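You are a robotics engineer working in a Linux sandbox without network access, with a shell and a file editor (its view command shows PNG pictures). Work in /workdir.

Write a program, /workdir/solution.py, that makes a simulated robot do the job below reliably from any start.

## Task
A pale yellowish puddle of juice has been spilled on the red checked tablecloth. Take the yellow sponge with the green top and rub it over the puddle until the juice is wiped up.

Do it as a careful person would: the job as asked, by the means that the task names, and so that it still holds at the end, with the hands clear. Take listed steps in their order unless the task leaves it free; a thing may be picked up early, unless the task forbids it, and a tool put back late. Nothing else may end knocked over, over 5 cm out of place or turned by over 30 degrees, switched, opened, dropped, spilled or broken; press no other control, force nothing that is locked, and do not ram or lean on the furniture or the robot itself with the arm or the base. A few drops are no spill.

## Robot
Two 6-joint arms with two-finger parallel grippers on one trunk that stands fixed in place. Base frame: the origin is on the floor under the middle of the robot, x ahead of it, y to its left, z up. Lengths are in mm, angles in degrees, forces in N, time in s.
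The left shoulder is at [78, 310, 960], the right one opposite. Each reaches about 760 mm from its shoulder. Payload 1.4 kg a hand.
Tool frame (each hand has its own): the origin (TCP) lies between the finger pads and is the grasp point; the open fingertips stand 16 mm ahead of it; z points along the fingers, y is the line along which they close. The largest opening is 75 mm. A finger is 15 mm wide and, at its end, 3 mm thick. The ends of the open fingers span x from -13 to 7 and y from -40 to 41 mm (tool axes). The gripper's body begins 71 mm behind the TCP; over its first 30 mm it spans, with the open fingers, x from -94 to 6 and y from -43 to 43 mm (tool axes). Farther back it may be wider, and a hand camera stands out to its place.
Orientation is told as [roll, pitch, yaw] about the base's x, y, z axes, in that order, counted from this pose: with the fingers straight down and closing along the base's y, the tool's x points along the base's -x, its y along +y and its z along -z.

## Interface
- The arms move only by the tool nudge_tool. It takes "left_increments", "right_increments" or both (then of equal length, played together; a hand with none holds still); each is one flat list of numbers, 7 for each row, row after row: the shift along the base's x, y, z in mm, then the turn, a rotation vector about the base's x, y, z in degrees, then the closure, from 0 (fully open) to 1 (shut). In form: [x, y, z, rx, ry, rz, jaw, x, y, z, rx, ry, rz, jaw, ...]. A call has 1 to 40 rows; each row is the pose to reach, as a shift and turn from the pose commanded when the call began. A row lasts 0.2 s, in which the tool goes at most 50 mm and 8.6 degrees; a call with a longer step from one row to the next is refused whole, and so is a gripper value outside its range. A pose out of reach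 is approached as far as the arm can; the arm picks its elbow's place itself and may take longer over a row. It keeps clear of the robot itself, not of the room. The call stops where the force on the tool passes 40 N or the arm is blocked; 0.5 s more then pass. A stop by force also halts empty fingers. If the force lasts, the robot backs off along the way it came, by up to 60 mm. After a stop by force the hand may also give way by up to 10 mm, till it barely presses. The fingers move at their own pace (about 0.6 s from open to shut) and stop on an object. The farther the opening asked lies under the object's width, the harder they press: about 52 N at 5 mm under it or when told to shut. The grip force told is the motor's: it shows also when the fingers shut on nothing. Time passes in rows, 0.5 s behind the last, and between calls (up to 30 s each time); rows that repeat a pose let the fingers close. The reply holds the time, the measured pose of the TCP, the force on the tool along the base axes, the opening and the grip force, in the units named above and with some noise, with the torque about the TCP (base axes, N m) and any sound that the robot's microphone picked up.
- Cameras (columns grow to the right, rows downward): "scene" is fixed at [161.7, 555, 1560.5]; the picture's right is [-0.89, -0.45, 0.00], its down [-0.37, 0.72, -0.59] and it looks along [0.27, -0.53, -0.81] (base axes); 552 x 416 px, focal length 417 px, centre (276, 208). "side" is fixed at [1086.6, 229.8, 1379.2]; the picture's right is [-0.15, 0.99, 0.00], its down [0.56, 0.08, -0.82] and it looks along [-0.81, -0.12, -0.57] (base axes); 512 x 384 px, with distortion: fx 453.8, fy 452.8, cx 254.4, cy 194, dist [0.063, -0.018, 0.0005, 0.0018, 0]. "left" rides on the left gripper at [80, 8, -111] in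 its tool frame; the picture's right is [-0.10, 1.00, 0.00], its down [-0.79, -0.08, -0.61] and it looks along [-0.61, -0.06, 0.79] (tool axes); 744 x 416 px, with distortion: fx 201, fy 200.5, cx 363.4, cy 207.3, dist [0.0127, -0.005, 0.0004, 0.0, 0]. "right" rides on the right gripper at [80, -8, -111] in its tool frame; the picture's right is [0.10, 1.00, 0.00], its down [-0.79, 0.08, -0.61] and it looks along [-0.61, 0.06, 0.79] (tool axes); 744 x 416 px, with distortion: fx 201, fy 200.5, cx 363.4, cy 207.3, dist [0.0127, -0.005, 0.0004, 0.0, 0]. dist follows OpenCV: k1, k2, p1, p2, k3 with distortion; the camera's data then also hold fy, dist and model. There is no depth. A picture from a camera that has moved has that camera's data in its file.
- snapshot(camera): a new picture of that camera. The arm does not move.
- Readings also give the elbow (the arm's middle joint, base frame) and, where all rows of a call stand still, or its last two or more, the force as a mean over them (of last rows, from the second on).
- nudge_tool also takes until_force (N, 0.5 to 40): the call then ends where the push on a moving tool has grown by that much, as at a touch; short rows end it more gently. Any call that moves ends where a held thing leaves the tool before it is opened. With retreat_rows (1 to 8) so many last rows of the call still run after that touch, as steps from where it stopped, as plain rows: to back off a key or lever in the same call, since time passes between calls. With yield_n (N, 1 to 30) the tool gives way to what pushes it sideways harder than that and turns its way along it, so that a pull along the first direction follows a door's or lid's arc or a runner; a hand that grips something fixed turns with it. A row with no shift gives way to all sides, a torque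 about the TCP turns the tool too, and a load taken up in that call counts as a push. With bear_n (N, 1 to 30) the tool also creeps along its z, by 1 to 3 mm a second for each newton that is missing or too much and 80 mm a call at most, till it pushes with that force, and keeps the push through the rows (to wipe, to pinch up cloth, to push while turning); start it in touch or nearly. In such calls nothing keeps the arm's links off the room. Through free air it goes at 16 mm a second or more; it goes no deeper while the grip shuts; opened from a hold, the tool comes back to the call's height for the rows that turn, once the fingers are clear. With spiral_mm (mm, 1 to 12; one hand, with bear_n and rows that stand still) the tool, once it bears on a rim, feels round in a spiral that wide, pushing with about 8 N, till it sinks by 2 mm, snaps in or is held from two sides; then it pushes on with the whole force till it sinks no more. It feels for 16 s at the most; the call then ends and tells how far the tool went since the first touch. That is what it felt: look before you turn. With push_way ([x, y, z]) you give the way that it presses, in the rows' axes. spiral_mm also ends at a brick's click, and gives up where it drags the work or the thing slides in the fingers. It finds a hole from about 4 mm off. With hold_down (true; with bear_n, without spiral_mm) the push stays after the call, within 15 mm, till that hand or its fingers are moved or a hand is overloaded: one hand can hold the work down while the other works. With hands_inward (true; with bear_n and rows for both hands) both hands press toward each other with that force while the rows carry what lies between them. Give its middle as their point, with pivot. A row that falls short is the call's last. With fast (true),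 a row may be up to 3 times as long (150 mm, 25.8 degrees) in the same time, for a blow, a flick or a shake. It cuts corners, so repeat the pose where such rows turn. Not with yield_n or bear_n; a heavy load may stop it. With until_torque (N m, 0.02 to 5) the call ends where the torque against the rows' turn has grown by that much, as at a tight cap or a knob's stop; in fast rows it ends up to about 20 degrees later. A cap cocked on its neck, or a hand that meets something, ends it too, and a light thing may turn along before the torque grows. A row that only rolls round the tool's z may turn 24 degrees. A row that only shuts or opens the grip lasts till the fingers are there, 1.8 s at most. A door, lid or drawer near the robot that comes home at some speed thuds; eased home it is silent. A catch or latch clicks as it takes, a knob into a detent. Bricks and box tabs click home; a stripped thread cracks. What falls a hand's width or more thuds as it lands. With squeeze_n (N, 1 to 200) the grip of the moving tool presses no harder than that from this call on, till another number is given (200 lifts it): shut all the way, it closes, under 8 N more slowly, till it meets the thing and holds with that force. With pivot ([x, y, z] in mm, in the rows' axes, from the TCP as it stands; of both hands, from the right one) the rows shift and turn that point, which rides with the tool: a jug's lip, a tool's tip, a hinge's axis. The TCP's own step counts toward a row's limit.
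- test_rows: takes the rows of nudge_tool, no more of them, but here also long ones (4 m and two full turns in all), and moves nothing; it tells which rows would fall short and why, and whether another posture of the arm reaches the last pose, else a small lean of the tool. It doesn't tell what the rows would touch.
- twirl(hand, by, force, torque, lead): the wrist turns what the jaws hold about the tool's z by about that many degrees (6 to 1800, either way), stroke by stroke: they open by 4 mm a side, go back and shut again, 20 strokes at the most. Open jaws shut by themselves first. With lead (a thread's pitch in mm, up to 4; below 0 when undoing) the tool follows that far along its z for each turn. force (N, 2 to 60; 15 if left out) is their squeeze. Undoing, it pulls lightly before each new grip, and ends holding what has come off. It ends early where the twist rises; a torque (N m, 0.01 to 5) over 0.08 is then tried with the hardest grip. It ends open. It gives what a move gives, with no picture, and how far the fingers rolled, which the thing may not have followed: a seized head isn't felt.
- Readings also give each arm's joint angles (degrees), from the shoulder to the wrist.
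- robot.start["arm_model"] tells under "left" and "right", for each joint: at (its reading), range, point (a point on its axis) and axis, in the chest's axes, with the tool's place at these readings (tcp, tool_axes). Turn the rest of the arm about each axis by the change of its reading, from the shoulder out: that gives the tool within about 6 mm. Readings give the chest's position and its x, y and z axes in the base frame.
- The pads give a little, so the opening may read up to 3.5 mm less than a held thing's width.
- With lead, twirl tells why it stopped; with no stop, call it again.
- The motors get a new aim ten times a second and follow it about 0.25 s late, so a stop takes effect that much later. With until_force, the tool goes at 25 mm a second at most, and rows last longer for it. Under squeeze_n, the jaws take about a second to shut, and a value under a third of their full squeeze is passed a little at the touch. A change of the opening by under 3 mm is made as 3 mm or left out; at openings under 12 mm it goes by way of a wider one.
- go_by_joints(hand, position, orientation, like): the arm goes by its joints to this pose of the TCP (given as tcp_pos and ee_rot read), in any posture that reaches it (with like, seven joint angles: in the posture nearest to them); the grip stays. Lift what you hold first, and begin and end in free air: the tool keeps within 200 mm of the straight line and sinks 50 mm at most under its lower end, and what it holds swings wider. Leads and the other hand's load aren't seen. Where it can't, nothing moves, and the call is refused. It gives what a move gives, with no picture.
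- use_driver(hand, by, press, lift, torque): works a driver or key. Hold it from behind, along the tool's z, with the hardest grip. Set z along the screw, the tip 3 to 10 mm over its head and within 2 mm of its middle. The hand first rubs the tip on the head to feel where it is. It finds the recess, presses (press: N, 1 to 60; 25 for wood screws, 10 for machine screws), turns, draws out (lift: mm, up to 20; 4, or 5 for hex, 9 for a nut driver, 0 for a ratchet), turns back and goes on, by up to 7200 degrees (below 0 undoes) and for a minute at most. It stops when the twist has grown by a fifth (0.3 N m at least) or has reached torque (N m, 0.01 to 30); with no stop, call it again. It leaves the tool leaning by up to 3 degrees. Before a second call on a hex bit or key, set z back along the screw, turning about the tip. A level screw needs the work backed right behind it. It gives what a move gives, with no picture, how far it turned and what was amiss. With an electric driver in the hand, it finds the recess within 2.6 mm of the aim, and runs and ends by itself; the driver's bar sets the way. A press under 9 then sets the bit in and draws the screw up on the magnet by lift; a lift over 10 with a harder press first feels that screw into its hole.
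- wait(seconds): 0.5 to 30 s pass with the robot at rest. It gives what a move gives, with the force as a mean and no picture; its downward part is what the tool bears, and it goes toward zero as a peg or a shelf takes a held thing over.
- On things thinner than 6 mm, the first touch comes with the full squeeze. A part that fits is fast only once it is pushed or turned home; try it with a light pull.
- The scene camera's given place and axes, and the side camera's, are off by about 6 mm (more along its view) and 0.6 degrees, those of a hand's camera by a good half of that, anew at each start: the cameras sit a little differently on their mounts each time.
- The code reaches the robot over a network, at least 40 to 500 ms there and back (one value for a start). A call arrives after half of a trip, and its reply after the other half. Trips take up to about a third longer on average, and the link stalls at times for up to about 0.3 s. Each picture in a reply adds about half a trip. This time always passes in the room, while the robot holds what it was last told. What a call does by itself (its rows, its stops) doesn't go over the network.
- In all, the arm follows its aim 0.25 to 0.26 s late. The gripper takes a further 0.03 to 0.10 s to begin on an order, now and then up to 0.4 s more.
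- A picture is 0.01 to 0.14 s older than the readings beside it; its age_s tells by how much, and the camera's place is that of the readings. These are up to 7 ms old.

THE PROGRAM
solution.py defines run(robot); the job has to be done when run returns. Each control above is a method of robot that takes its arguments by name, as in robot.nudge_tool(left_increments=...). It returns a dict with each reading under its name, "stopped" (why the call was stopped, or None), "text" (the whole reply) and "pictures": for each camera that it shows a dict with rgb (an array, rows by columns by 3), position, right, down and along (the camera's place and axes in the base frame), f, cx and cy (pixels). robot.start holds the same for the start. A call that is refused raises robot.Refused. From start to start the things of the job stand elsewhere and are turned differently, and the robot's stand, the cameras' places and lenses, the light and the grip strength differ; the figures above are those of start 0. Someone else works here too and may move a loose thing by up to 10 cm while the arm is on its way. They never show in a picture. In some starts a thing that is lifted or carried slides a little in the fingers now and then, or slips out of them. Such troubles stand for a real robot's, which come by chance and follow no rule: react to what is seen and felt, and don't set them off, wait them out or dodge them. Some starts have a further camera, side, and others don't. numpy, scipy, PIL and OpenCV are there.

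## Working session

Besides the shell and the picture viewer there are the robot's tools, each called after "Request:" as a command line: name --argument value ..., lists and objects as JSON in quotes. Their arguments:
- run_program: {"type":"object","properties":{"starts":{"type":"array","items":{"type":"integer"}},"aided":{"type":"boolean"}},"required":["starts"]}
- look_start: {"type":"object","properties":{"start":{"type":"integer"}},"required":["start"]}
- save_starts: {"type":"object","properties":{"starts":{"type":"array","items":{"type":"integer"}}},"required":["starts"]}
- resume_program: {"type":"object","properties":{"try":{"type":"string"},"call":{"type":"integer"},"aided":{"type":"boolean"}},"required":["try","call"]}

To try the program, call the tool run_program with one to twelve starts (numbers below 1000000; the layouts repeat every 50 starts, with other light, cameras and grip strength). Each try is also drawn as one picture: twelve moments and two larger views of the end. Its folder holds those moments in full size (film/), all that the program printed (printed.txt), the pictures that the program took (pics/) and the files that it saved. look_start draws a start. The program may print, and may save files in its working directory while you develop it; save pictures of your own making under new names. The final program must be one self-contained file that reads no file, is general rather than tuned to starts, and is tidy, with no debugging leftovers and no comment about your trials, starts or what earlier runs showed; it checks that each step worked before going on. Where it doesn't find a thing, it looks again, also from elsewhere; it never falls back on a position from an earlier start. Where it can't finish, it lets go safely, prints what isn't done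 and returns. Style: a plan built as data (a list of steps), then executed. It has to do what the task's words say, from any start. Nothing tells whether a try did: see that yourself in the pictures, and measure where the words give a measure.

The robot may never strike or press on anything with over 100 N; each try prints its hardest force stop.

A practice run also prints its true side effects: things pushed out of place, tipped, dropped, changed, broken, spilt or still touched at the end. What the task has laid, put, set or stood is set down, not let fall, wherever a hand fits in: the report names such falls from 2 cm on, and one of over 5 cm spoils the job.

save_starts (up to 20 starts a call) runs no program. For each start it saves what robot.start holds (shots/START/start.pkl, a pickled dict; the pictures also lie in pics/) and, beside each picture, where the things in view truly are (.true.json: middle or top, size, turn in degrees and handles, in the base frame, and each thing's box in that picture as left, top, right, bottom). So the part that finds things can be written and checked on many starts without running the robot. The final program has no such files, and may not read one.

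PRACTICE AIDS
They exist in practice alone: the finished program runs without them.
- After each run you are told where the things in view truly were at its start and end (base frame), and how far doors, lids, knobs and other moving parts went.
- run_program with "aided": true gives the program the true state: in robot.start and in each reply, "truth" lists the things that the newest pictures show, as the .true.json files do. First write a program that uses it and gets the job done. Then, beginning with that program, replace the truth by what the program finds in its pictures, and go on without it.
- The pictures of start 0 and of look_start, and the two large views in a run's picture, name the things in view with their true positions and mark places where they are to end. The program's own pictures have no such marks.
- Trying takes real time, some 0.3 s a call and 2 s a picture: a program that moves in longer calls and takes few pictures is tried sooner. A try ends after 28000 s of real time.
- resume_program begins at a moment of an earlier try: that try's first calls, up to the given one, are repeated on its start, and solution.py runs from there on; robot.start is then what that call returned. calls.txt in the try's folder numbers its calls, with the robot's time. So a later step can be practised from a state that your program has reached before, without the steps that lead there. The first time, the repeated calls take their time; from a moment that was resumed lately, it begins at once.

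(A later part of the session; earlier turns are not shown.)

```bash
cd /workdir && cat src/c_map.py src/d_rig.py src/e_grasp.py
```

```text
def disc(radius):
    size = 2 * int(round(radius / CELL)) + 1
    return cv2.getStructuringElement(cv2.MORPH_ELLIPSE, (size, size))


def grown(mask, radius):
    return cv2.dilate(mask.astype(np.uint8), disc(radius)) > 0


def shrunk(mask, radius):
    return ~grown(~mask, radius)


def patches(mask):
    labels, count = ndimage.label(mask)
    return [labels == k for k in range(1, count + 1)]


def spread(values):
    return np.ptp(np.percentile(values, [5, 95]))


def clearance(blocked):
    """For each cell, its distance from the nearest blocked one."""
    return ndimage.distance_transform_edt(np.pad(~blocked, 1))[1:-1, 1:-1] * CELL


def at_points(cells, points):
    index = (points[..., :2] - GRID[0, 0, :2]) / CELL
    return ndimage.map_coordinates(cells, np.moveaxis(index, -1, 0), order=0, mode="nearest")


class TableMap:
    """A picture redrawn from above on GRID and sorted into dry cloth, wet cloth and the rest.

    The cloth's greys and reds lie on one line in the plane of log(R/G) and
    log(G/B); juice takes away blue and so lifts a colour off that line.
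    specks are the wet cells that stand out from the picture's grain; marks
    are all coloured cells but the sponge's.
    """

    def __init__(self, view):
        pixels = view.project(GRID).astype(np.float32)
        drawn = cv2.remap(cv2.GaussianBlur(view.rgb, (0, 0), 0.6), pixels, None, cv2.INTER_LINEAR)
        usable = cv2.remap(view.usable().astype(np.uint8), pixels, None, cv2.INTER_NEAREST) > 0
        rays = GRID - view.position
        steep = -rays[..., 2] > 0.25 * np.linalg.norm(rays, axis=-1)
        self.seen = shrunk(usable & steep, 4)
        red, green, blue = cv2.split(np.log(cv2.GaussianBlur(drawn, (0, 0), 1.0) + 4))
        self.shade, self.redness = red, red - green
        reds = self.seen & (self.redness > 0.2) & (self.redness < 0.8)
        if reds.sum() > 200:
            self.tint = self.lift_off_cloth(green - blue, reds)
        else:
            self.tint, self.seen = np.zeros_like(red), np.zeros_like(reds)
        plain = self.seen & (np.abs(self.tint) < DRY_TINT) & (self.redness > -0.04)
        self.cloth = plain & grown(shrunk(plain & (self.redness > 0.25), 2), 36)
        coloured = self.seen & ((self.tint > 0.33) | (self.redness < -0.12) | (self.redness > 1.25))
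        coloured = grown(shrunk(coloured, 2), 2)
        self.sponge = np.zeros_like(coloured)
        for patch in patches(grown(coloured, 4)):
            if np.sum(patch & (self.redness < -0.12)) * CELL ** 2 > 0.5 * SPONGE_L * SPONGE_W:
                self.sponge |= patch
        tinted = self.seen & (self.tint > WET_TINT)
        self.wet = tinted & ~grown(coloured, 8) & ~grown(self.sponge, 10)
        glow = grown(self.sponge, SPONGE_GLOW)
        self.specks = grown(shrunk(self.wet & ~glow, 3), 3)
        self.marks = (coloured & ~self.sponge) | grown(shrunk(tinted & ~glow, 2), 2)

    def lift_off_cloth(self, yellowness, reds):
        """How much yellower each cell is than dry cloth, whose colour is fitted from its red checks on."""
        redness = self.redness
        level = yellowness + 0.16 * redness
        tint = level - np.percentile(level[reds], 6) - 0.015
        x, y = np.moveaxis(GRID[..., :2] - GRID[reds][:, :2].mean(0), -1, 0) / 500
        terms = np.stack([np.ones_like(x), redness, redness ** 2, x, y], -1)
        for limit in (0.045, 0.04, 0.035, 0.035):
            dry = self.seen & (np.abs(tint) < limit) & (redness > 0.06) & (redness < 0.8)
            a, b = terms[dry], level[dry]
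            stiffness = np.diag([1e-6, 2e-4, 2e-4, 2e-3, 2e-3]) * (len(a) + 1)
            tint = level - terms @ np.linalg.solve(a.T @ a + stiffness, a.T @ b)
        return tint

    def looks_like_puddle(self, patch):
        """A puddle is roundish and evenly tinted, with cloth round it and the checks showing through."""
        area, core = patch.sum() * CELL ** 2, shrunk(patch, 4)
        ring = grown(patch, 24) & ~grown(patch, 8) & self.seen
        if not (1800 < area < 25000 and ring.any()):
            return False
        enclosing = 4 * np.pi * np.linalg.eigvalsh(np.cov(GRID[patch][:, :2].T))[-1]
        return (area > 0.38 * enclosing and self.cloth[ring].mean() > 0.66
                and spread(self.tint[core]) < 0.14 and spread(self.redness[core]) > 0.15
                and spread(self.shade[core]) < 0.9
                and abs(np.median(self.shade[core]) - np.median(self.shade[ring])) < 0.35)

    def puddles(self):
        return [patch for patch in patches(grown(shrunk(self.wet, 10), 10)) if self.looks_like_puddle(patch)]


def wet_spots(tables):
    """The specks that are shown by at least as many pictures as show dry cloth all round them."""
    ayes = np.sum([grown(table.specks, 16) for table in tables], axis=0)
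    noes = np.sum([shrunk(table.cloth, 16) for table in tables], axis=0)
    return np.any([table.specks for table in tables], axis=0) & (ayes >= noes)


# ------------------------------------------------------------------- robot

class Setback(Exception):
    """A step did not work; the job is looked at and planned again."""


class Arm:
    """Kinematics of one arm, to tell which poses it reaches with room to spare."""

    def __init__(self, start, hand):
        model = start["arm_model"][hand]
        chest, origin = np.array(start["chest axes"], float), np.array(start["chest position"], float)
        self.real = real = np.linalg.norm(model["axis"], axis=1) > 0.5
        self.angles = np.array(model["at"], float)[real]
        self.low, self.high = (np.array(model["range"], float)[real] + [6, -6]).T
        self.low[2] = LEAST_ELBOW_BEND
        self.points = np.array(model["point"], float)[real] @ chest + origin
        self.axes = np.array(model["axis"], float)[real] @ chest
        self.tool = np.array(model["tcp"]) @ chest + origin, (np.array(model["tool_axes"]) @ chest).T

    def forward(self, angles):
        rotation, shift, points, axes = np.eye(3), np.zeros(3), [], []
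        for change, point, axis in zip(angles - self.angles, self.points, self.axes):
            points.append(rotation @ point + shift)
            axes.append(rotation @ axis)
            rotation = rotation @ turn(axis * change)
            shift = points[-1] - rotation @ point
        return rotation @ self.tool[0] + shift, rotation @ self.tool[1], np.array(points), np.array(axes)

    def balls(self, readings):
        """Balls that enclose the arm at these joint readings."""
        tcp, _, points, _ = self.forward(np.array(readings, float)[self.real])
        links = [(centre, 55) for a, b in zip(points, points[1:]) for centre in np.linspace(a, b, 8)]
        forearm = zip(np.linspace(points[2], points[3], 8), np.linspace(95, 55, 8))
        return [*links, *forearm, *((centre, 90) for centre in np.linspace(points[-1], tcp, 4)[:-1])]

    def outward(self, point):
        return bearing(point - self.points[0])

    def reaches(self, position, tool):
        angles = self.angles.clip(self.low, self.high)
        angles[0] += self.axes[0, 2] * wrap(self.outward(position) - self.outward(self.points[3]))
        least = np.inf
        for count in range(25):
            here, axes_here, points, axes = self.forward(angles)
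            error = np.r_[position - here, 3.5 * turn_vector(tool @ axes_here.T)]
            if np.linalg.norm(error) < 1:
                return True
            if count > 5 and np.linalg.norm(error) > 0.97 * least:
                break
            least = np.linalg.norm(error)
            jacobian = np.vstack([np.radians(np.cross(axes, here - points).T), 3.5 * axes.T])
            step = jacobian.T @ np.linalg.solve(jacobian @ jacobian.T + 0.02 * np.eye(6), error)
            angles = (angles + step * min(1, 25 / np.abs(step).max())).clip(self.low, self.high)
        return False


class Rig:
    """The robot's moves and cameras, with its latest readings."""

    def __init__(self, robot):
        self.robot = robot
        self.readings = robot.start
        self.arms = {hand: Arm(robot.start, hand) for hand in PARK}
        self.opening = {hand: OPENING for hand in PARK}
        pictures = robot.start["pictures"]
        self.fixed_cameras = [name for name in pictures if name not in PARK]
        self.finger_views = {hand: [View(pictures[hand], self.pose(hand))] for hand in PARK}
        self.mounts = {hand: views[0] for hand, views in self.finger_views.items()}
        self.offsets = {hand: mount_offset(views) for hand, views in self.finger_views.items()}

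    def pose(self, hand):
        return read_pose(self.readings, hand)

    def look(self, camera, calibrate=False):
        picture = self.robot.snapshot(camera=camera)["pictures"][camera]
        if camera not in PARK:
            return View(picture, balls=[ball for hand, arm in self.arms.items()
                                        for ball in arm.balls(self.readings[hand + "_joint angles"])])
        first, view = self.mounts[camera], View(picture)
        motion = turn(turn_vector(view.axes.T @ first.axes))
        view.tool = view.position + motion @ (first.tool[0] - first.position), motion @ first.tool[1]
        if calibrate:
            self.finger_views[camera] = self.finger_views[camera][-2:] + [View(picture, view.tool)]
            self.offsets[camera] = mount_offset(self.finger_views[camera])
        view.position = view.position + view.tool[1] @ self.offsets[camera]
        return view

    def send(self, hand, legs, step):
        """Go through legs, step mm a row; tell why the arm stopped, if it did."""
        rows, last = [], np.zeros(6)
        for leg in legs:
            length, angle = np.linalg.norm((leg - last).reshape(2, 3), axis=1)
            count = int(np.ceil(max(length / step, angle / 6, 1)))
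            rows.extend(np.linspace(last, leg, count + 1)[1:])
            last = leg
        done, closure = np.zeros(6), 1 - self.opening[hand] / OPENING
        for first in range(0, len(rows), 40):
            part = rows[first:first + 40]
            flat = [float(value) for row in part for value in (*remainder(row, done), closure)]
            self.readings = self.robot.nudge_tool(**{hand + "_increments": flat})
            if self.readings["stopped"]:
                break
            done = part[-1]
        return self.readings["stopped"]

    def play(self, hand, legs, step):
        """Go through legs, each a shift and a turn from the pose commanded now.

        Foam that gives between the fingers can be reported as lost, so the
        move goes on as long as the grip force shows that it is still there.
        """
        legs = np.array(legs, float)
        for _ in range(4):
            position, tool = self.pose(hand)
            stopped = self.send(hand, legs, step)
            if not stopped:
                return
            if not ("left the tool" in stopped and self.grips(hand)):
                break
            here, axes = self.pose(hand)
            legs = [remainder(leg, np.r_[here - position, turn_vector(axes @ tool.T)]) for leg in legs]
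        raise Setback(f"the {hand} arm {stopped}")

    def shift(self, hand, vector, step=12):
        self.play(hand, [[*vector, 0, 0, 0]], step)

    def move(self, hand, position, tool=None, step=25):
        """Go to a pose by the readings; a wide turn leads through the outward heading."""
        here, axes = self.pose(hand)
        tool = axes if tool is None else tool
        swing = tool_yaw(tool) - tool_yaw(axes)
        if abs(swing) > 120:
            self.move(hand, (here + position) / 2, turn(swing / 2 * UP) @ axes, step)
            self.move(hand, position, tool, step)
            return
        self.play(hand, [[*(position - here), *turn_vector(tool @ axes.T)]], step)
        if flat_distance(self.pose(hand)[0], position) > 35:
            raise Setback(f"the {hand} hand did not get where it was sent")

    def approach(self, hand, position, tool):
        """Come down to a nearby pose by a loop that is the same each time.

        The soft joints rest off their aim according to the way they last
        moved. The loop repeats that error, so a second go makes up for it,
        and it stays as it is when the hand goes on straight down.
        """
        here, axes = self.pose(hand)
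        error = np.r_[position - here, turn_vector(tool @ axes.T)]
        above = error + np.r_[RUN_IN * UP, 0, 0, 0]
        detour = np.r_[15 * heading(self.arms[hand].outward(position) + 140), 3 * tool @ [0.6, 0, 1]]
        self.play(hand, [above + detour, above, error], step=8)

    def set_opening(self, hand, width):
        self.opening[hand] = width
        for _ in range(3):
            self.shift(hand, np.zeros(3))
            if abs(self.readings[hand + "_grip_width"] - width) < 3:
                return
        raise Setback(f"the {hand} fingers do not move to {width:.0f} mm")

    def grips(self, hand):
        return self.opening[hand] < OPENING and self.readings[hand + "_grip_force"] > HOLD_FORCE

    def rise_to(self, hand, z):
        for _ in range(5):
            lack = z - self.pose(hand)[0][2]
            if lack < 6:
                return
            self.shift(hand, max(lack, 10) * UP)
        raise Setback(f"the {hand} hand does not rise")

    def lower_to(self, hand, z):
        for short in (12, 0, 0):
            excess = self.pose(hand)[0][2] - z - short
            if excess > 2:
                self.shift(hand, -excess * UP, step=5)

    def withdraw(self, hand):
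        """Open the fingers and draw them off the sponge's end; rising beside it could roll it over.

        The joints' slack is taken up first, or the hand would sink onto the table on its way back.
        """
        position, tool = self.pose(hand)
        if position[2] < TABLE_Z + SPONGE_H + TIP_LENGTH + 12:
            for _ in range(7):
                self.shift(hand, 4 * UP)
                if self.pose(hand)[0][2] > position[2] + 1.5:
                    break
            self.set_opening(hand, OPENING)
            back = -heading(tool_yaw(tool))
            self.play(hand, [[*(way * back - 4 * UP), 0, 0, 0] for way in (16, SPONGE_L / 2 + 20)], step=7)
        self.rise_to(hand, TABLE_Z + 90)

    def touch_down(self, hand):
        """Push down till the hand stops following, then ease off so that the sponge just touches."""
        resisted = 0.0
        for _ in range(14):
            before = self.pose(hand)[0][2]
            self.shift(hand, -8 * UP, step=4)
            z = self.pose(hand)[0][2]
            resisted = max(resisted + 8 - (before - z), 0)
            if resisted > (5 if z < TABLE_Z + SPONGE_H + 10 else 35):
                self.shift(hand, (resisted - 2) * UP, step=4)
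                return
        raise Setback("the sponge did not meet the table")

    def park(self, hand):
        if np.linalg.norm(self.pose(hand)[0] - PARK[hand]) > 40:
            self.withdraw(hand)
            self.move(hand, PARK[hand], FINGERS_DOWN, step=35)


# ------------------------------------------------------ grasps and strokes

# The middle of the sponge's green face and the heading of its long side.
Place = namedtuple("Place", "x y z yaw")
# tilt, roll: the tool's attitude to the level sponge; back: how far behind its middle it is held
Grasp = namedtuple("Grasp", "tilt roll back")
# start, tool: the hand's pose beside the sponge; way: the direction in which it pushes
Push = namedtuple("Push", "start way tool cost")


def place_at(point, yaw, z=TABLE_Z + SPONGE_H):
    return Place(float(point[0]), float(point[1]), float(z), float(yaw))


def same_place(a, b, distance, angle):
    return flat_distance(a, b) < distance and abs(wrap(a.yaw - b.yaw, 180)) < angle


def grasp_cost(grasp):
    return (grasp.roll / 5) ** 2 + (grasp.back / 9) ** 2 + ((grasp.tilt - 15) / 18) ** 2


GRASPS = sorted((Grasp(tilt, roll, back) for tilt in (0, 10, 20, 25, 30, 35, 40)
                 for roll in (0, 4, -4, 8, -8, 12, -12) for back in (0, 8, 16, 26) if back < 20 or tilt == 40),
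                key=grasp_cost)
STRAINED = 5.5                  # rather than use a grasp that costs more, the sponge is pushed nearer


def grasp_pose(grasp, place):
    """The tool's pose when it holds the sponge at this place."""
    tool = tool_axes(place.yaw, grasp.tilt, grasp.roll)
    height = TIP_CLEARANCE + TIP_LENGTH + 30 * abs(np.sin(np.radians(grasp.roll)))
    behind = grasp.back * heading(place.yaw) + 8 * tool[:, 2] * [1, 1, 0]
    return np.array(place[:3]) + (height - SPONGE_H) * UP - behind, tool


@lru_cache(maxsize=None)
def reached_pose(arm, grasp, place):
    """The grasp's pose at a place from whichever end of the sponge the arm reaches, or None."""
    outward = arm.outward(np.array(place[:3]))
    aside = wrap(place.yaw - outward, 180)
    for angle in (aside, wrap(aside + 180)):
        position, tool = grasp_pose(grasp, place._replace(yaw=outward + angle))
        if abs(angle) < 112 and all(arm.reaches(position + z * UP, tool) for z in (HOVER + RUN_IN, 0)):
            return position, tool
    return None


def best_grasp(arm, places, preferred=()):
    """The most level and central grasp with which the arm reaches all the places, or None."""
    return next((grasp for grasp in [*preferred, *GRASPS]
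                 if all(reached_pose(arm, grasp, place) for place in places)), None)


def route_cost(arm, places):
    grasp = best_grasp(arm, places)
    return np.inf if grasp is None else grasp_cost(grasp)


def reaching_tool(arm, points):
    """The most upright outward attitude in which the tool gets down to all these points, or None."""
    tools = (tool_axes(arm.outward(points[0]), tilt) for tilt in range(20, 50, 5))
    return next((tool for tool in tools
                 if all(arm.reaches(point + z * UP, tool) for point in points for z in (HOVER, 0))), None)


def plan_push(arm, place, room):
    """A push on the far corner of one of the sponge's ends, or None if the arm reaches neither.

    The push runs sideways and slants toward the robot. Of the two ends, that one
    is taken which leaves the sponge nearer to the shoulder and on freer cloth.
    """
    top, pushes = np.array(place[:3]), []
    for axis in (heading(place.yaw), -heading(place.yaw)):
        way = heading(bearing([min(axis[0], -0.33), axis[1]]))
        far = np.cross(axis, UP) * np.sign(axis[1])
        start = top - SPONGE_L / 2 * axis + 21 * far - 34 * way + 2 * UP
        goal = top + PUSH * way
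        tool = reaching_tool(arm, [start, start + PUSH * way])
        if axis[0] < 0.85 and tool is not None:
            space = np.minimum(at_points(room, np.array([start, goal])), [25, 50]).sum()
            pushes.append(Push(start, way, tool, flat_distance(goal, arm.points[0]) - 2 * space))
    return min(pushes, key=lambda push: push.cost, default=None)


def sits_well(view, grasp):
    """Whether a hand's picture shows the sponge's green top and yellow end about where the grasp has them."""
    end, side = -SPONGE_L / 2, SPONGE_W / 2 - 8
    seam = [[end, -side, -SCOURER_H], [end, side, -SCOURER_H]]
    top = seam + [[end / 2, side / 2, 0], [end / 2, -side / 2, 0]]
    face = seam + [[end, side, -SPONGE_H], [end, -side, -SPONGE_H]]
    green, yellow = sponge_colours(cv2.GaussianBlur(view.rgb, (0, 0), 1.0))

    def shows(colour, corners, slide):
        position, tool = grasp_pose(grasp, Place(slide, 0, 0, 0))
        inside = np.zeros(colour.shape, np.uint8)
        outline = view.project(view.from_tool((corners - position) @ tool))
        cv2.fillPoly(inside, [outline.round().astype(np.int32)], 1)
        return colour[inside > 0].mean() > 0.2

    return any(shows(green, top, slide) and shows(yellow, face, slide) for slide in (0, 8, -8))


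def plan_lanes(arm, juice, things):
    """Rows of places for the sponge, each running sideways, from far to near.

    Together they cover the juice with a margin, and they bend round other things.
    """
    cells = GRID[grown(juice, WIPE_MARGIN)]
    yaw = arm.outward(cells.mean(0)) / 2
    ahead, left = heading(yaw), heading(yaw + 90)
    depth, across = cells @ ahead, cells @ left
    room = clearance(things)
    rim = scourer_points(np.zeros(3), yaw, (0, 0))
    rim = np.vstack([rim, (rim + np.roll(rim, 1, 0)) / 2])
    longest = Grasp(tilt=40, roll=0, back=0)

    def nearest_free(point):
        for shift in sorted(range(-65, 40, 5), key=abs):
            place = place_at(point + shift * ahead, yaw)
            if at_points(room, place[:3] + rim).min() > THING_CLEARANCE and reached_pose(arm, longest, place):
                return [place]
        return []

    far = max(depth.max() - SPONGE_L / 2 + 4, depth.mean() + 8)
    near = min(depth.min() + SPONGE_L / 2 - 4, depth.mean() - 8)
    lanes = []
    for level in np.linspace(far, near, int(np.ceil((far - near) / LANE_SPACING)) + 1):
        band = across[np.abs(depth - level) < SPONGE_L / 2]
        if band.size:
            stroke = max(np.ptp(band) - 20, LEAST_STROKE)
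            stops = (band.max() + band.min()) / 2 + stroke * np.linspace(0.5, -0.5, 7)
            lanes.append([place for stop in stops for place in nearest_free(level * ahead + stop * left)])
    return [lane for lane in lanes if lane]
```

```bash
cd /workdir && cat src/f_job.py
```

```text
# --------------------------------------------------------------------- job

# action: the name of a method of Job
Step = namedtuple("Step", "action arguments", defaults=[()])


class Job:
    """What is known of the table, and the steps that the plan is made of."""

    def __init__(self, robot):
        self.rig = Rig(robot)
        self.wiper = None           # the hand nearest to the puddle
        self.puddle = None          # cells where the juice lay at first
        self.juice = None           # cells that are still to be wiped
        self.things = None          # cells that the sponge has to keep off
        self.cloth = None           # cells that have been seen to be cloth
        self.sponge = None          # where it lay when it was last seen
        self.places = {}            # "home", where it was first taken from, and "handover"
        self.grasp = None
        self.rest_z = None          # the holding hand's height when the sponge rests on the table
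        self.wipes = 0
        self.unchecked = False      # whether the cloth has been rubbed since it was last looked at

    # Looking

    def survey(self):
        """Bring the hands out of the way, then find the juice and the sponge."""
        for hand in PARK:
            self.rig.park(hand)
        if self.puddle is None:
            self.find_puddle()
        if self.unchecked:
            self.find_juice()
        self.find_sponge()

    def looks(self):
        """Sets of pictures: from the fixed cameras, then from hands sent over the table."""
        rig = self.rig
        yield [rig.look(camera) for camera in rig.fixed_cameras]
        for hand, y in LOOKOUTS:
            rig.move(hand, np.array([370.0, y, TABLE_Z + 170]), tool_axes(0, 20))
            view = rig.look(hand, calibrate=True)
            rig.park(hand)
            yield [view]

    def look_down_on(self, cells):
        """Map these cells from close by with the empty wiping hand, if it gets there."""
        rig, hand, middle = self.rig, self.wiper, GRID[cells].mean(0)
        yaw = rig.arms[hand].outward(middle)
        for tilt, short in ((20, 25), (25, 25), (30, 35), (35, 50), (35, 80)):
            position, tool = middle - short * heading(yaw) + 105 * UP, tool_axes(yaw, tilt)
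            if rig.arms[hand].reaches(position, tool):
                rig.move(hand, position, tool)
                view = rig.look(hand, calibrate=True)
                rig.park(hand)
                return [TableMap(view)]
        return []

    def find_puddle(self):
        """Find a puddle that a second picture confirms, and map the table round it.

        A hand's camera misplaces what is far off, so only the fixed cameras
        and the close look go into the map.
        """
        fixed = []
        for views in self.looks():
            tables = [TableMap(view) for view in views]
            fixed = fixed or tables
            sightings = [(table, cells) for table in tables for cells in table.puddles()]
            for witness, cells in sorted(sightings, key=lambda sighting: -sighting[1].sum()):
                middle, around = GRID[cells].mean(0), grown(cells, 30)
                self.wiper = min(PARK, key=lambda hand: flat_distance(self.rig.arms[hand].points[0], middle))
                exact = fixed + self.look_down_on(cells)
                parts = [(table, part) for table in exact for part in table.puddles() if (part & around).any()]
                if any(table is not witness for table, _ in parts):
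                    self.map_table(exact, np.any([part for _, part in parts], axis=0))
                    return
        raise Setback("no puddle was found")

    def map_table(self, tables, core):
        runs = [patch for table in tables for patch in patches(table.specks & grown(core, 36))
                if (patch & core).any()]
        self.puddle = np.any([core, *runs], axis=0)
        self.juice = self.puddle | grown(shrunk(core, 20), 20 + CREEP)
        sponge = np.any([table.sponge for table in tables], axis=0)
        marks = np.any([table.marks for table in tables], axis=0) & ~grown(self.puddle | sponge, 16)
        clean = np.any([shrunk(table.cloth, 6) for table in tables], axis=0)
        self.things = marks & grown(shrunk(marks & ~clean, 4), 40)
        self.cloth = np.any([table.cloth for table in tables], axis=0) | sponge

    def find_juice(self):
        """Look for what is left where the puddle was and round it."""
        tables = self.look_down_on(self.puddle)
        tables += [TableMap(self.rig.look(camera)) for camera in self.rig.fixed_cameras]
        self.juice = wet_spots(tables) & grown(self.puddle, 50) & ~grown(self.things, 14)
        self.unchecked = False

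    def find_sponge(self):
        """Find the sponge, and keep an earlier close measurement that agrees."""
        for views in self.looks():
            found = [sponge for view in views for sponge in find_sponges(view)]
            if found:
                best = min(found, key=lambda sponge: sponge.misfit)
                alike = [sponge.top for sponge in found if flat_distance(sponge.top, best.top) < 45]
                place = place_at(np.mean(alike, axis=0), best.yaw)
                if self.sponge is None or not same_place(place, self.sponge, 35, 10):
                    self.sponge = place
                return
        raise Setback("the sponge was not found")

    def measure_sponge(self, hand, calibrate=False):
        """The sponge's place as this hand has to read to get there."""
        view = self.rig.look(hand, calibrate)
        found = [sponge for sponge in find_sponges(view) if flat_distance(sponge.top, self.sponge) < 170]
        if not found:
            raise Setback(f"the {hand} hand does not see the sponge")
        sponge, tcp = min(found, key=lambda sponge: sponge.misfit), view.tool[0]
        top = tcp + turn([*sponge.lean, 0]).T @ (sponge.top - tcp)
        nominal = TABLE_Z + SPONGE_H
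        return place_at(top, sponge.yaw, nominal + np.clip(0.8 * (top[2] - nominal), -10, 12))

    def check_hold(self, hand):
        if not (self.rig.grips(hand) and sits_well(self.rig.look(hand), self.grasp)):
            raise Setback(f"the sponge does not sit in the {hand} hand")

    # Planning

    def lanes(self):
        lanes = plan_lanes(self.rig.arms[self.wiper], self.juice, self.things)
        if not lanes:
            raise Setback("the sponge cannot be brought to the juice")
        return lanes

    def carrier(self, places):
        """The hand that serves these places best, and at what cost."""
        costs = {hand: route_cost(arm, places) for hand, arm in self.rig.arms.items()}
        hand = min(costs, key=costs.get)
        return hand, costs[hand]

    def room(self):
        """For each cell, how far the bare, dry cloth reaches all round it."""
        bare = grown(shrunk(grown(self.cloth, 10), 20), 10)
        return clearance(~bare | self.puddle | self.things)

    def handover_place(self, home, strokes):
        """A place on bare cloth beside the puddle that suits both the wiping hand and a carrier."""
        arm, middle = self.rig.arms[self.wiper], GRID[self.puddle].mean(0)
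        side, room = -np.sign(arm.points[0, 1]), self.room()
        best, least = None, np.inf
        for nearer, aside, yaw in product((10, 35, 60, 85), (130, 160, 190, 220), (-15, 10, 35)):
            place = place_at(middle + [-nearer, side * aside, 0], side * yaw)
            space = at_points(room, np.array([place]))[0]
            cost = route_cost(arm, [*strokes, place]) if space > 62 else np.inf
            cost += (max(100 - space, 0) / 25) ** 2
            if cost < least:
                cost += self.carrier([home, self.sponge, place])[1]
            if cost < least:
                best, least = place, cost
        return best

    def find_handover(self, home, strokes):
        """Find a handover place, mapping more of the cloth as long as there is none."""
        place, looks = self.handover_place(home, strokes), self.looks()
        while place is None and (views := next(looks, None)) is not None:
            for table in map(TableMap, views):
                self.cloth |= table.cloth | table.sponge
            place = self.handover_place(home, strokes)
        return place

    def must_wipe(self):
        return self.juice.any() and self.wipes < MOST_WIPES

    def astray(self):
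        return "home" in self.places and not same_place(self.sponge, self.places["home"], *IN_PLACE)

    def work_left(self):
        return self.must_wipe() or self.astray()

    def fetch(self, hand, destination, strokes=()):
        return [Step("park", (OTHER[hand],)), Step("pick_up", (hand, destination, strokes))]

    def transfer(self, source, name, target):
        hand, _ = self.carrier([source, target])
        return self.fetch(hand, name) + [Step("lay_down", (hand, name))]

    def plan(self):
        """The steps from the present state to the end of the job; a push nearer is a plan by itself."""
        steps, lying = [], self.sponge
        if self.work_left() and self.carrier([lying])[1] > STRAINED:
            for hand, arm in self.rig.arms.items():
                if push := plan_push(arm, lying, self.room()):
                    return [Step("push_nearer", (hand, push))]
        home = self.places.get("home", lying)
        if self.must_wipe():
            arm, rest, target = self.rig.arms[self.wiper], "home", home
            strokes = [lane[end] for lane in self.lanes() for end in (0, len(lane) // 2, -1)]
            if route_cost(arm, [*strokes, lying, home]) > route_cost(arm, strokes) + 1.5:
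                handover = self.find_handover(home, strokes)
                if handover is not None:
                    rest, target = "handover", handover
                    self.places[rest] = target
            if route_cost(arm, [*strokes, lying, target]) > route_cost(arm, [*strokes, target]) + 1.5:
                steps += self.transfer(lying, rest, target)
            steps += self.fetch(self.wiper, rest, strokes)
            steps += [Step("wipe"), Step("lay_down", (self.wiper, rest)), Step("check_cloth")]
            lying = target
        if not same_place(lying, home, *IN_PLACE):
            steps += self.transfer(lying, "home", home)
        return steps + [Step("park", (hand,)) for hand in PARK]

    # Steps

    def park(self, hand):
        self.rig.park(hand)

    def push_nearer(self, hand, push):
        """Push the sponge, which lies too far off and too crosswise for a good grasp, toward the robot."""
        rig = self.rig
        for afar in (75, 20):
            rig.move(hand, self.sponge[:3] + HOVER * UP - afar * push.tool[:, 2], push.tool)
            self.sponge = before = self.measure_sponge(hand, calibrate=True)
        push = plan_push(rig.arms[hand], before, self.room())
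        if push is None:
            raise Setback(f"the {hand} hand does not get beside the sponge")
        start, way, tool, _ = push
        rig.set_opening(hand, PUSH_WIDTH)
        rig.move(hand, start + (HOVER + RUN_IN) * UP, tool)
        for _ in range(2):
            rig.approach(hand, start + HOVER * UP, tool)
        rig.lower_to(hand, start[2])
        rig.play(hand, [[*(length * way), 0, 0, 0] for length in (PUSH + 25, PUSH)], step=6)
        rig.rise_to(hand, TABLE_Z + 90)
        rig.set_opening(hand, OPENING)
        rig.park(hand)
        self.find_sponge()
        if self.sponge == before:
            raise Setback("the push did not move the sponge")

    def hover(self, hand, goals):
        """Home in over the sponge, look by look, for a grasp that also reaches the goals; give its pose."""
        rig, arm = self.rig, self.rig.arms[hand]
        close_looks, steady = 0, False
        for count in range(14):
            self.grasp = best_grasp(arm, [self.sponge, *goals], [self.grasp] if close_looks else [])
            if self.grasp is None:
                raise Setback(f"the sponge lies out of the {hand} hand's reach")
            position, tool = reached_pose(arm, self.grasp, self.sponge)
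            here, axes = rig.pose(hand)
            off, askew = flat_distance(here, position), np.linalg.norm(turn_vector(tool @ axes.T))
            aside = abs((here - position) @ heading(self.sponge.yaw + 90))
            if close_looks > 1 and steady and aside < 1.5 + count / 5 and off < 8 and askew < 4:
                return position
            afar = count == 0 or off > 80 or askew > 20
            if afar:
                rig.move(hand, position + 45 * UP - 60 * tool[:, 2], tool)
            else:
                rig.approach(hand, position + (HOVER if close_looks else HOVER + 10) * UP, tool)
            expected, self.sponge = self.sponge, self.measure_sponge(hand, calibrate=afar)
            steady = same_place(self.sponge, expected, 5, 4) and abs(self.sponge.z - expected.z) < 4
            close_looks = 0 if afar else close_looks + 1
        raise Setback(f"the {hand} hand did not settle over the sponge")

    def pick_up(self, hand, destination, strokes):
        goals = [*strokes, self.places[destination]] if destination in self.places else strokes
        self.rest_z = self.hover(hand, goals)[2]
        self.rig.lower_to(hand, self.rest_z)
        self.rig.set_opening(hand, GRIP_WIDTH)
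        self.check_hold(hand)
        self.places.setdefault("home", self.sponge)
        self.lift(hand)

    def lift(self, hand):
        self.rig.rise_to(hand, self.rest_z + LIFT)
        self.check_hold(hand)

    def bring_down(self, hand, position, tool):
        """Carry the sponge to a pose and lower it till it all but rests on the table."""
        position = np.r_[position[:2], self.rest_z]
        self.rig.move(hand, position + CARRY * UP, tool, step=15)
        self.check_hold(hand)
        for height in (20, 14):
            self.rig.approach(hand, position + height * UP, tool)
        self.check_hold(hand)
        self.rig.lower_to(hand, self.rest_z + SAG)

    def wipe(self):
        """Rub to and fro along the lanes, toward the robot and out again, with a light, even drag."""
        rig, hand, lanes = self.rig, self.wiper, self.lanes()
        self.bring_down(hand, *grasp_pose(self.grasp, lanes[0][0]))
        rig.touch_down(hand)
        sent = rig.pose(hand)[0]
        for count, lane in enumerate(lanes + lanes[::-1]):
            points = [grasp_pose(self.grasp, place)[0] for place in lane[::-1 if count % 2 else 1]]
            rig.play(hand, [[*(point - sent)[:2], 0, 0, 0, 0] for point in points], step=12)
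            sent = points[-1]
            self.check_hold(hand)
            trail = flat_distance(rig.pose(hand)[0], sent)
            if not DRAG[0] < trail < DRAG[1]:
                rig.shift(hand, (4 if trail > DRAG[0] else -3) * UP)
        self.wipes, self.unchecked = self.wipes + 1, True
        self.lift(hand)

    def lay_down(self, hand, name):
        place = self.places[name]
        pose = reached_pose(self.rig.arms[hand], self.grasp, place)
        if pose is None:
            raise Setback(f"the {hand} hand cannot lay the sponge at its {name} place")
        self.bring_down(hand, *pose)
        self.sponge = place
        self.rig.withdraw(hand)
        self.sponge = self.measure_sponge(hand)
        if not same_place(self.sponge, place, *IN_PLACE):
            raise Setback(f"the sponge does not lie at its {name} place")

    def check_cloth(self):
        self.find_juice()
        if self.juice.any():
            raise Setback("some juice is left")

    # Giving up a step, or the job

    def let_go(self):
        """Set the sponge down where it is, if it is held, and take the hands away."""
        rig = self.rig
        for hand in PARK:
            moves = [(rig.lower_to, (self.rest_z + SAG,)), (rig.withdraw, ())] if rig.grips(hand) else []
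            if rig.opening[hand] < OPENING:
                moves.append((rig.set_opening, (OPENING,)))
            for move, arguments in moves + [(rig.park, ())]:
                try:
                    move(hand, *arguments)
                except (Setback, rig.robot.Refused) as trouble:
                    print(f"While letting go: {trouble}")

    def undone(self):
        left = []
        if self.juice is None or self.juice.any():
            left.append("the juice is not all wiped up")
        if self.astray():
            left.append("the sponge is not back in its place")
        return left


def run(robot):
    job = Job(robot)
    for _ in range(MOST_ATTEMPTS):
        try:
            job.survey()
            for step in job.plan():
                getattr(job, step.action)(*step.arguments)
            if not job.work_left():
                break
        except (Setback, robot.Refused) as trouble:
            print(f"Setback: {trouble}")
            job.let_go()
    undone = job.undone()
    if undone:
        print("Not done: " + "; ".join(undone))
    else:
        print("Done: the juice is wiped up and the sponge is laid down")
```

```bash
cd /workdir && cat t36.py t37.py t38.py t35.py build.sh dbg.py; ls
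```

```text
# all grasps: last hover picture, closed picture, lifted picture
from t7 import *
import multiprocessing as mp, pickle
num=lambda f:int(f.split('/')[-1].split('_')[0])
def endface(v):
    g,y=sponge_colours(cv2.GaussianBlur(v.rgb,(0,0),1.0))
    m=np.zeros(g.shape,bool); m[60:260,260:490]=True
    y=cv2.morphologyEx((y&m&(v.rgb[...,1]>1.8*v.rgb[...,2])).astype('u1'),cv2.MORPH_OPEN,np.ones((7,7),'u1'))
    L,n=ndimage.label(y)
    if not n: return None
    b=L==1+np.argmax(np.bincount(L.ravel())[1:]); px=np.argwhere(b)[:,::-1].astype(float)
    if len(px)<800: return None
    xy=v.undistort(px); r=(np.c_[xy,np.ones(len(xy))]@v.axes)@v.tool[1]; o=(v.position-v.tool[0])@v.tool[1]
    ax=np.array([-.61,0,.79]); P=o+r*(100/(r@ax))[:,None]
    u=np.c_[P[:,1],P@np.array([-.79,0,-.61])]; w,e=np.linalg.eigh(np.cov(u.T))
    return u[:,0].mean(),wrap(np.degrees(np.arctan2(e[1,1],e[0,1])),180),np.ptp(u[:,0]),u[:,1].mean()
def f(d):
    out=[]
    for h in PARK:
        fs=sorted(glob.glob(d+f'/pics/*{h}.png'),key=num); V=[view(x) for x in fs]
        for k in range(3,len(fs)-1):
            a,b,c=V[k-1:k+2]
            if b.tool[0][2]<803 and 33<a.tool[0][2]-b.tool[0][2]<62 and flat_distance(a.tool[0],b.tool[0])<14 and c.tool[0][2]>b.tool[0][2]+15 and flat_distance(c.tool[0],b.tool[0])<25:
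                off=mount_offset(V[max(0,k-3):k])
                for v in(a,b,c): v.position=v.position+v.tool[1]@off
                S=find_sponges(a)
                if not S: continue
                s=S[0]; T=turn([*s.lean,0]); side=T@heading(s.yaw+90); side*=np.sign(side@a.tool[1][:,1])
                d_=b.tool[0]-a.tool[0]
                tips=[(a.tool[0]+T@d_+b.tool[1]@[4,q*37.5,16.5]-s.top) for q in(1,-1)]
                out.append(dict(f=fs[k-1:k+2],gap=(tips[0]@side-31.5,-tips[1]@side-31.5),roll=np.degrees(np.arcsin(b.tool[1][:,1]@T[:,2])),leanroll=np.degrees(np.arcsin(side[2])),depth=[-t@T[:,2] for t in tips],e1=endface(b),e2=endface(c)))
    return out
if __name__=='__main__':
    ds=[d for a in sys.argv[1:] for d in sorted(glob.glob(f'runs/{a}*'))]
    R=[x for o in mp.Pool(2).map(f,ds) for x in o]; pickle.dump(R,open('grasps.pkl','wb')); print(len(R))
import pickle,numpy as np
R=[r for r in pickle.load(open('grasps.pkl','rb')) if r['e1'] and r['e2']]
g=np.array([min(r['gap']) for r in R]); print(len(R),'min gap pct',np.percentile(g,[0,2,5,25,50,75]).round(1))
for k in(0,1,2,3): print(k,np.percentile([r['e2'][k] for r in R],[0,2,5,25,50,75,95,98,100]).round(1))
print('true roll',np.percentile([r['roll'] for r in R],[0,2,5,25,50,75,95,98,100]).round(1))
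def show(r): print(r['f'][1][5:].replace('/pics',''),'gap',np.round(r['gap'],1),'roll',round(r['roll'],1),'lean',round(r['leanroll'],1),'dep',np.round(r['depth']),'closed',np.round(r['e1'][:2],1),'lift',np.round(r['e2'],1))
for r in sorted(R,key=lambda r:-abs(r['e2'][1]))[:10]: show(r)
print()
for r in sorted(R,key=lambda r:min(r['gap']))[:12]: show(r)
print(); [show(r) for r in R if '532' in r['f'][0]]
import pickle,numpy as np,cv2,sys
R=[r for r in pickle.load(open('grasps.pkl','rb')) if r['e1'] and r['e2']]
pick=lambda s:[r for r in R if s in r['f'][1]][0]
sel=[pick(s) for s in('039_start532/pics/025','040_start532/pics/025','039_start507/pics/023','034_start233/pics/048','038_start57/pics/134')]+[[r for r in R if '039_start512' in r['f'][1]][1]]
def tile(f,t): 
    im=(cv2.resize(cv2.imread(f)[90:270,275:465],None,fx=1.4,fy=1.4)*1.5).clip(0,255).astype('u1'); cv2.putText(im,t,(2,14),0,.45,(255,255,255)); return im
cv2.imwrite('m.png',np.hstack([np.vstack([tile(f,r['f'][1][5:].replace('/pics','')[:-4]) for f in r['f'][1:]]) for r in sel]))
d=np.array([r['e2'][1]+1.2*r['roll'] for r in R]); print(np.percentile(d,[0,1,2,5,25,50,75,95,98,99,100]).round(1))
for k in np.argsort(-abs(d))[:8]: r=R[k]; print(r['f'][1],d[k].round(1),round(r['roll'],1),np.round(r['gap'],1),np.round(r['depth']))
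# hover picture with model overlay + first two hold pictures
from t7 import *
import sol
num=lambda f:int(f.split('/')[-1].split('_')[0])
d=sys.argv[1]; h=sys.argv[2]
fs=sorted(glob.glob(d+f'/pics/*{h}.png'),key=num)
off=mount_offset([view(x) for x in fs[:3]]); print(off,[mount_offset([view(x)]).round(1) for x in fs[:5]])
ts=[]
for f in fs[2:8]:
    v=view(f); v.position=v.position+v.tool[1]@off
    S=find_sponges(v); im=cv2.resize(cv2.imread(f),None,fx=2,fy=2)
    for s in(1,-1): cv2.polylines(im,[(v.project(v.from_tool(FINGER_EDGE*[1,s,1]))*2+.5).round().astype('i4')],False,(255,255,0))
    for s in S:
        print(f[-13:],v.tool[0].round(1),s.top.round(1),round(s.yaw,1),s.lean.round(1),round(s.misfit,2),'tool frame',((s.top-v.tool[0])@v.tool[1]).round(1))
        p=scourer_points(s.top,s.yaw,s.lean); cv2.polylines(im,[cv2.convexHull((v.project(p)*2+.5).round().astype('i4'))],True,(255,0,255))
        b=p[32:]-26*turn([*s.lean,0])[:,2]; cv2.polylines(im,[(v.project(b)*2+.5).round().astype('i4')],True,(0,0,255))
    ts.append(im[60:560,520:1000])
cv2.imwrite('m.png',(np.vstack([np.hstack(ts[k:k+3]) for k in (0,3)])*1.3).clip(0,255).astype('u1'))
#!/bin/bash
cd /workdir; cat src/[a-f]_*.py > sol.py
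if [ "$1" = final ]; then cp sol.py solution.py; else cat sol.py dbg.py $1 > solution.py; fi
python3 -m pyflakes sol.py 2>/dev/null; python3 -c "import sol"


# ---- development only
import time as _t, pickle as _pk
def _fmt(a):
    if isinstance(a,np.ndarray): return str(a.round(1).tolist()) if a.size<7 else '..'
    if isinstance(a,Place): return f'P({a.x:.0f},{a.y:.0f},{a.z:.1f},{a.yaw:.0f})'
    if isinstance(a,list): return '['+','.join(_fmt(x) for x in a[-1:])+']'
    if isinstance(a,float): return f'{a:.1f}'
    return str(a)
def _trace(cls,name,state=False):
    f=getattr(cls,name)
    def g(self,*a,**k):
        t=_t.process_time()
        try: r=f(self,*a,**k); return r
        except Exception: r='EXC'; raise
        finally:
            rig=getattr(self,'rig',self); s=''
            if state and a and a[0] in PARK:
                R=rig.readings; h=a[0]; s=f"@{R[h+'_tcp_pos']} {R[h+'_ee_rot']} F{R[h+'_wrist_force']} g{R[h+'_grip_width']}/{R[h+'_grip_force']}"
            if name=='check_hold': s+=f' {np.round(getattr(sits_well,"shares",0),2)} {self.grasp}'
            if name=='plan' and r!='EXC': r=' '.join(x.action+'('+','.join(_fmt(y) for y in x.arguments)+')' for x in r)
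            if name=='find_sponge': r=self.sponge
            if name in('find_puddle','find_juice') and self.juice is not None:
                r=(int(self.juice.sum()*4),GRID[self.juice].mean(0).round().tolist() if self.juice.any() else None)
                _pk.dump({k:np.packbits(getattr(self,k)) for k in('puddle','juice','things','cloth')},open(f'{name}{self.wipes}.pkl','wb'))
            print(f"[{rig.readings.get('clock')}]",name,*[_fmt(x) for x in a],'->',_fmt(r) if r is not None else '',s,f'({_t.process_time()-t:.1f}s)' if _t.process_time()-t>1.5 else '',file=_log,flush=True)
    setattr(cls,name,g)
_log=open('trace.txt','w')
for _n in 'push_nearer find_puddle find_sponge measure_sponge check_hold plan pick_up wipe lay_down find_juice let_go handover_place'.split(): _trace(Job,_n,_n=='check_hold')
for _n in 'move approach lower_to withdraw set_opening touch_down'.split(): _trace(Rig,_n,True)
_send=Rig.send
def _p(self,hand,legs,step):
    r=_send(self,hand,legs,step); R=self.readings
    if len(legs)>1: print('   stroke',R[hand+'_tcp_pos'],R[hand+'_ee_rot'],R[hand+'_wrist_force'],R[hand+'_grip_width'],R[hand+'_grip_force'],file=_log,flush=True)
    extra=[l for l in R['text'].split('\n') if not l.startswith(('left_','right_','chest','clock','left joints','right joints'))]
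    if extra: print('   TEXT',extra,R[hand+'_grip_width'],R[hand+'_grip_force'],file=_log,flush=True)
    return r
Rig.send=_p
build.sh
c1.py
common.py
dbg.py
e1.py
e10.py
e2.py
e3.py
e4.py
e5.py
e6.py
e7.py
e8.py
e9.py
ed.py
f1.py
f2.py
f3.py
feat.pkl
final_candidate_1.py
final_candidate_2.py
final_candidate_3.py
grasps.pkl
k1.py
kin.py
lib0.py
m.png
m1.png
m2.png
mm.py
montage.py
p1.py
p2.py
p3.py
p4.py
p5.py
p6.py
p7.py
p8.py
pics
r1.py
r2.py
r3.py
r4.py
runs
shots
sol.py
solution.py
src
src_old
start0
t1.py
t10.py
t11.py
t12.py
t13.py
t14.py
t15.py
t16.py
t17.py
t18.py
t19.py
t2.py
t20.py
t21.py
t22.py
t23.py
t24.py
t25.py
t26.py
t27.py
t28.py
t29.py
t3.py
t30.py
t31.py
t32.py
t33.py
t34.py
t35.py
t36.py
t37.py
t38.py
t4.py
t5.py
t6.py
t7.py
t8.py
t9.py
v1.py
```

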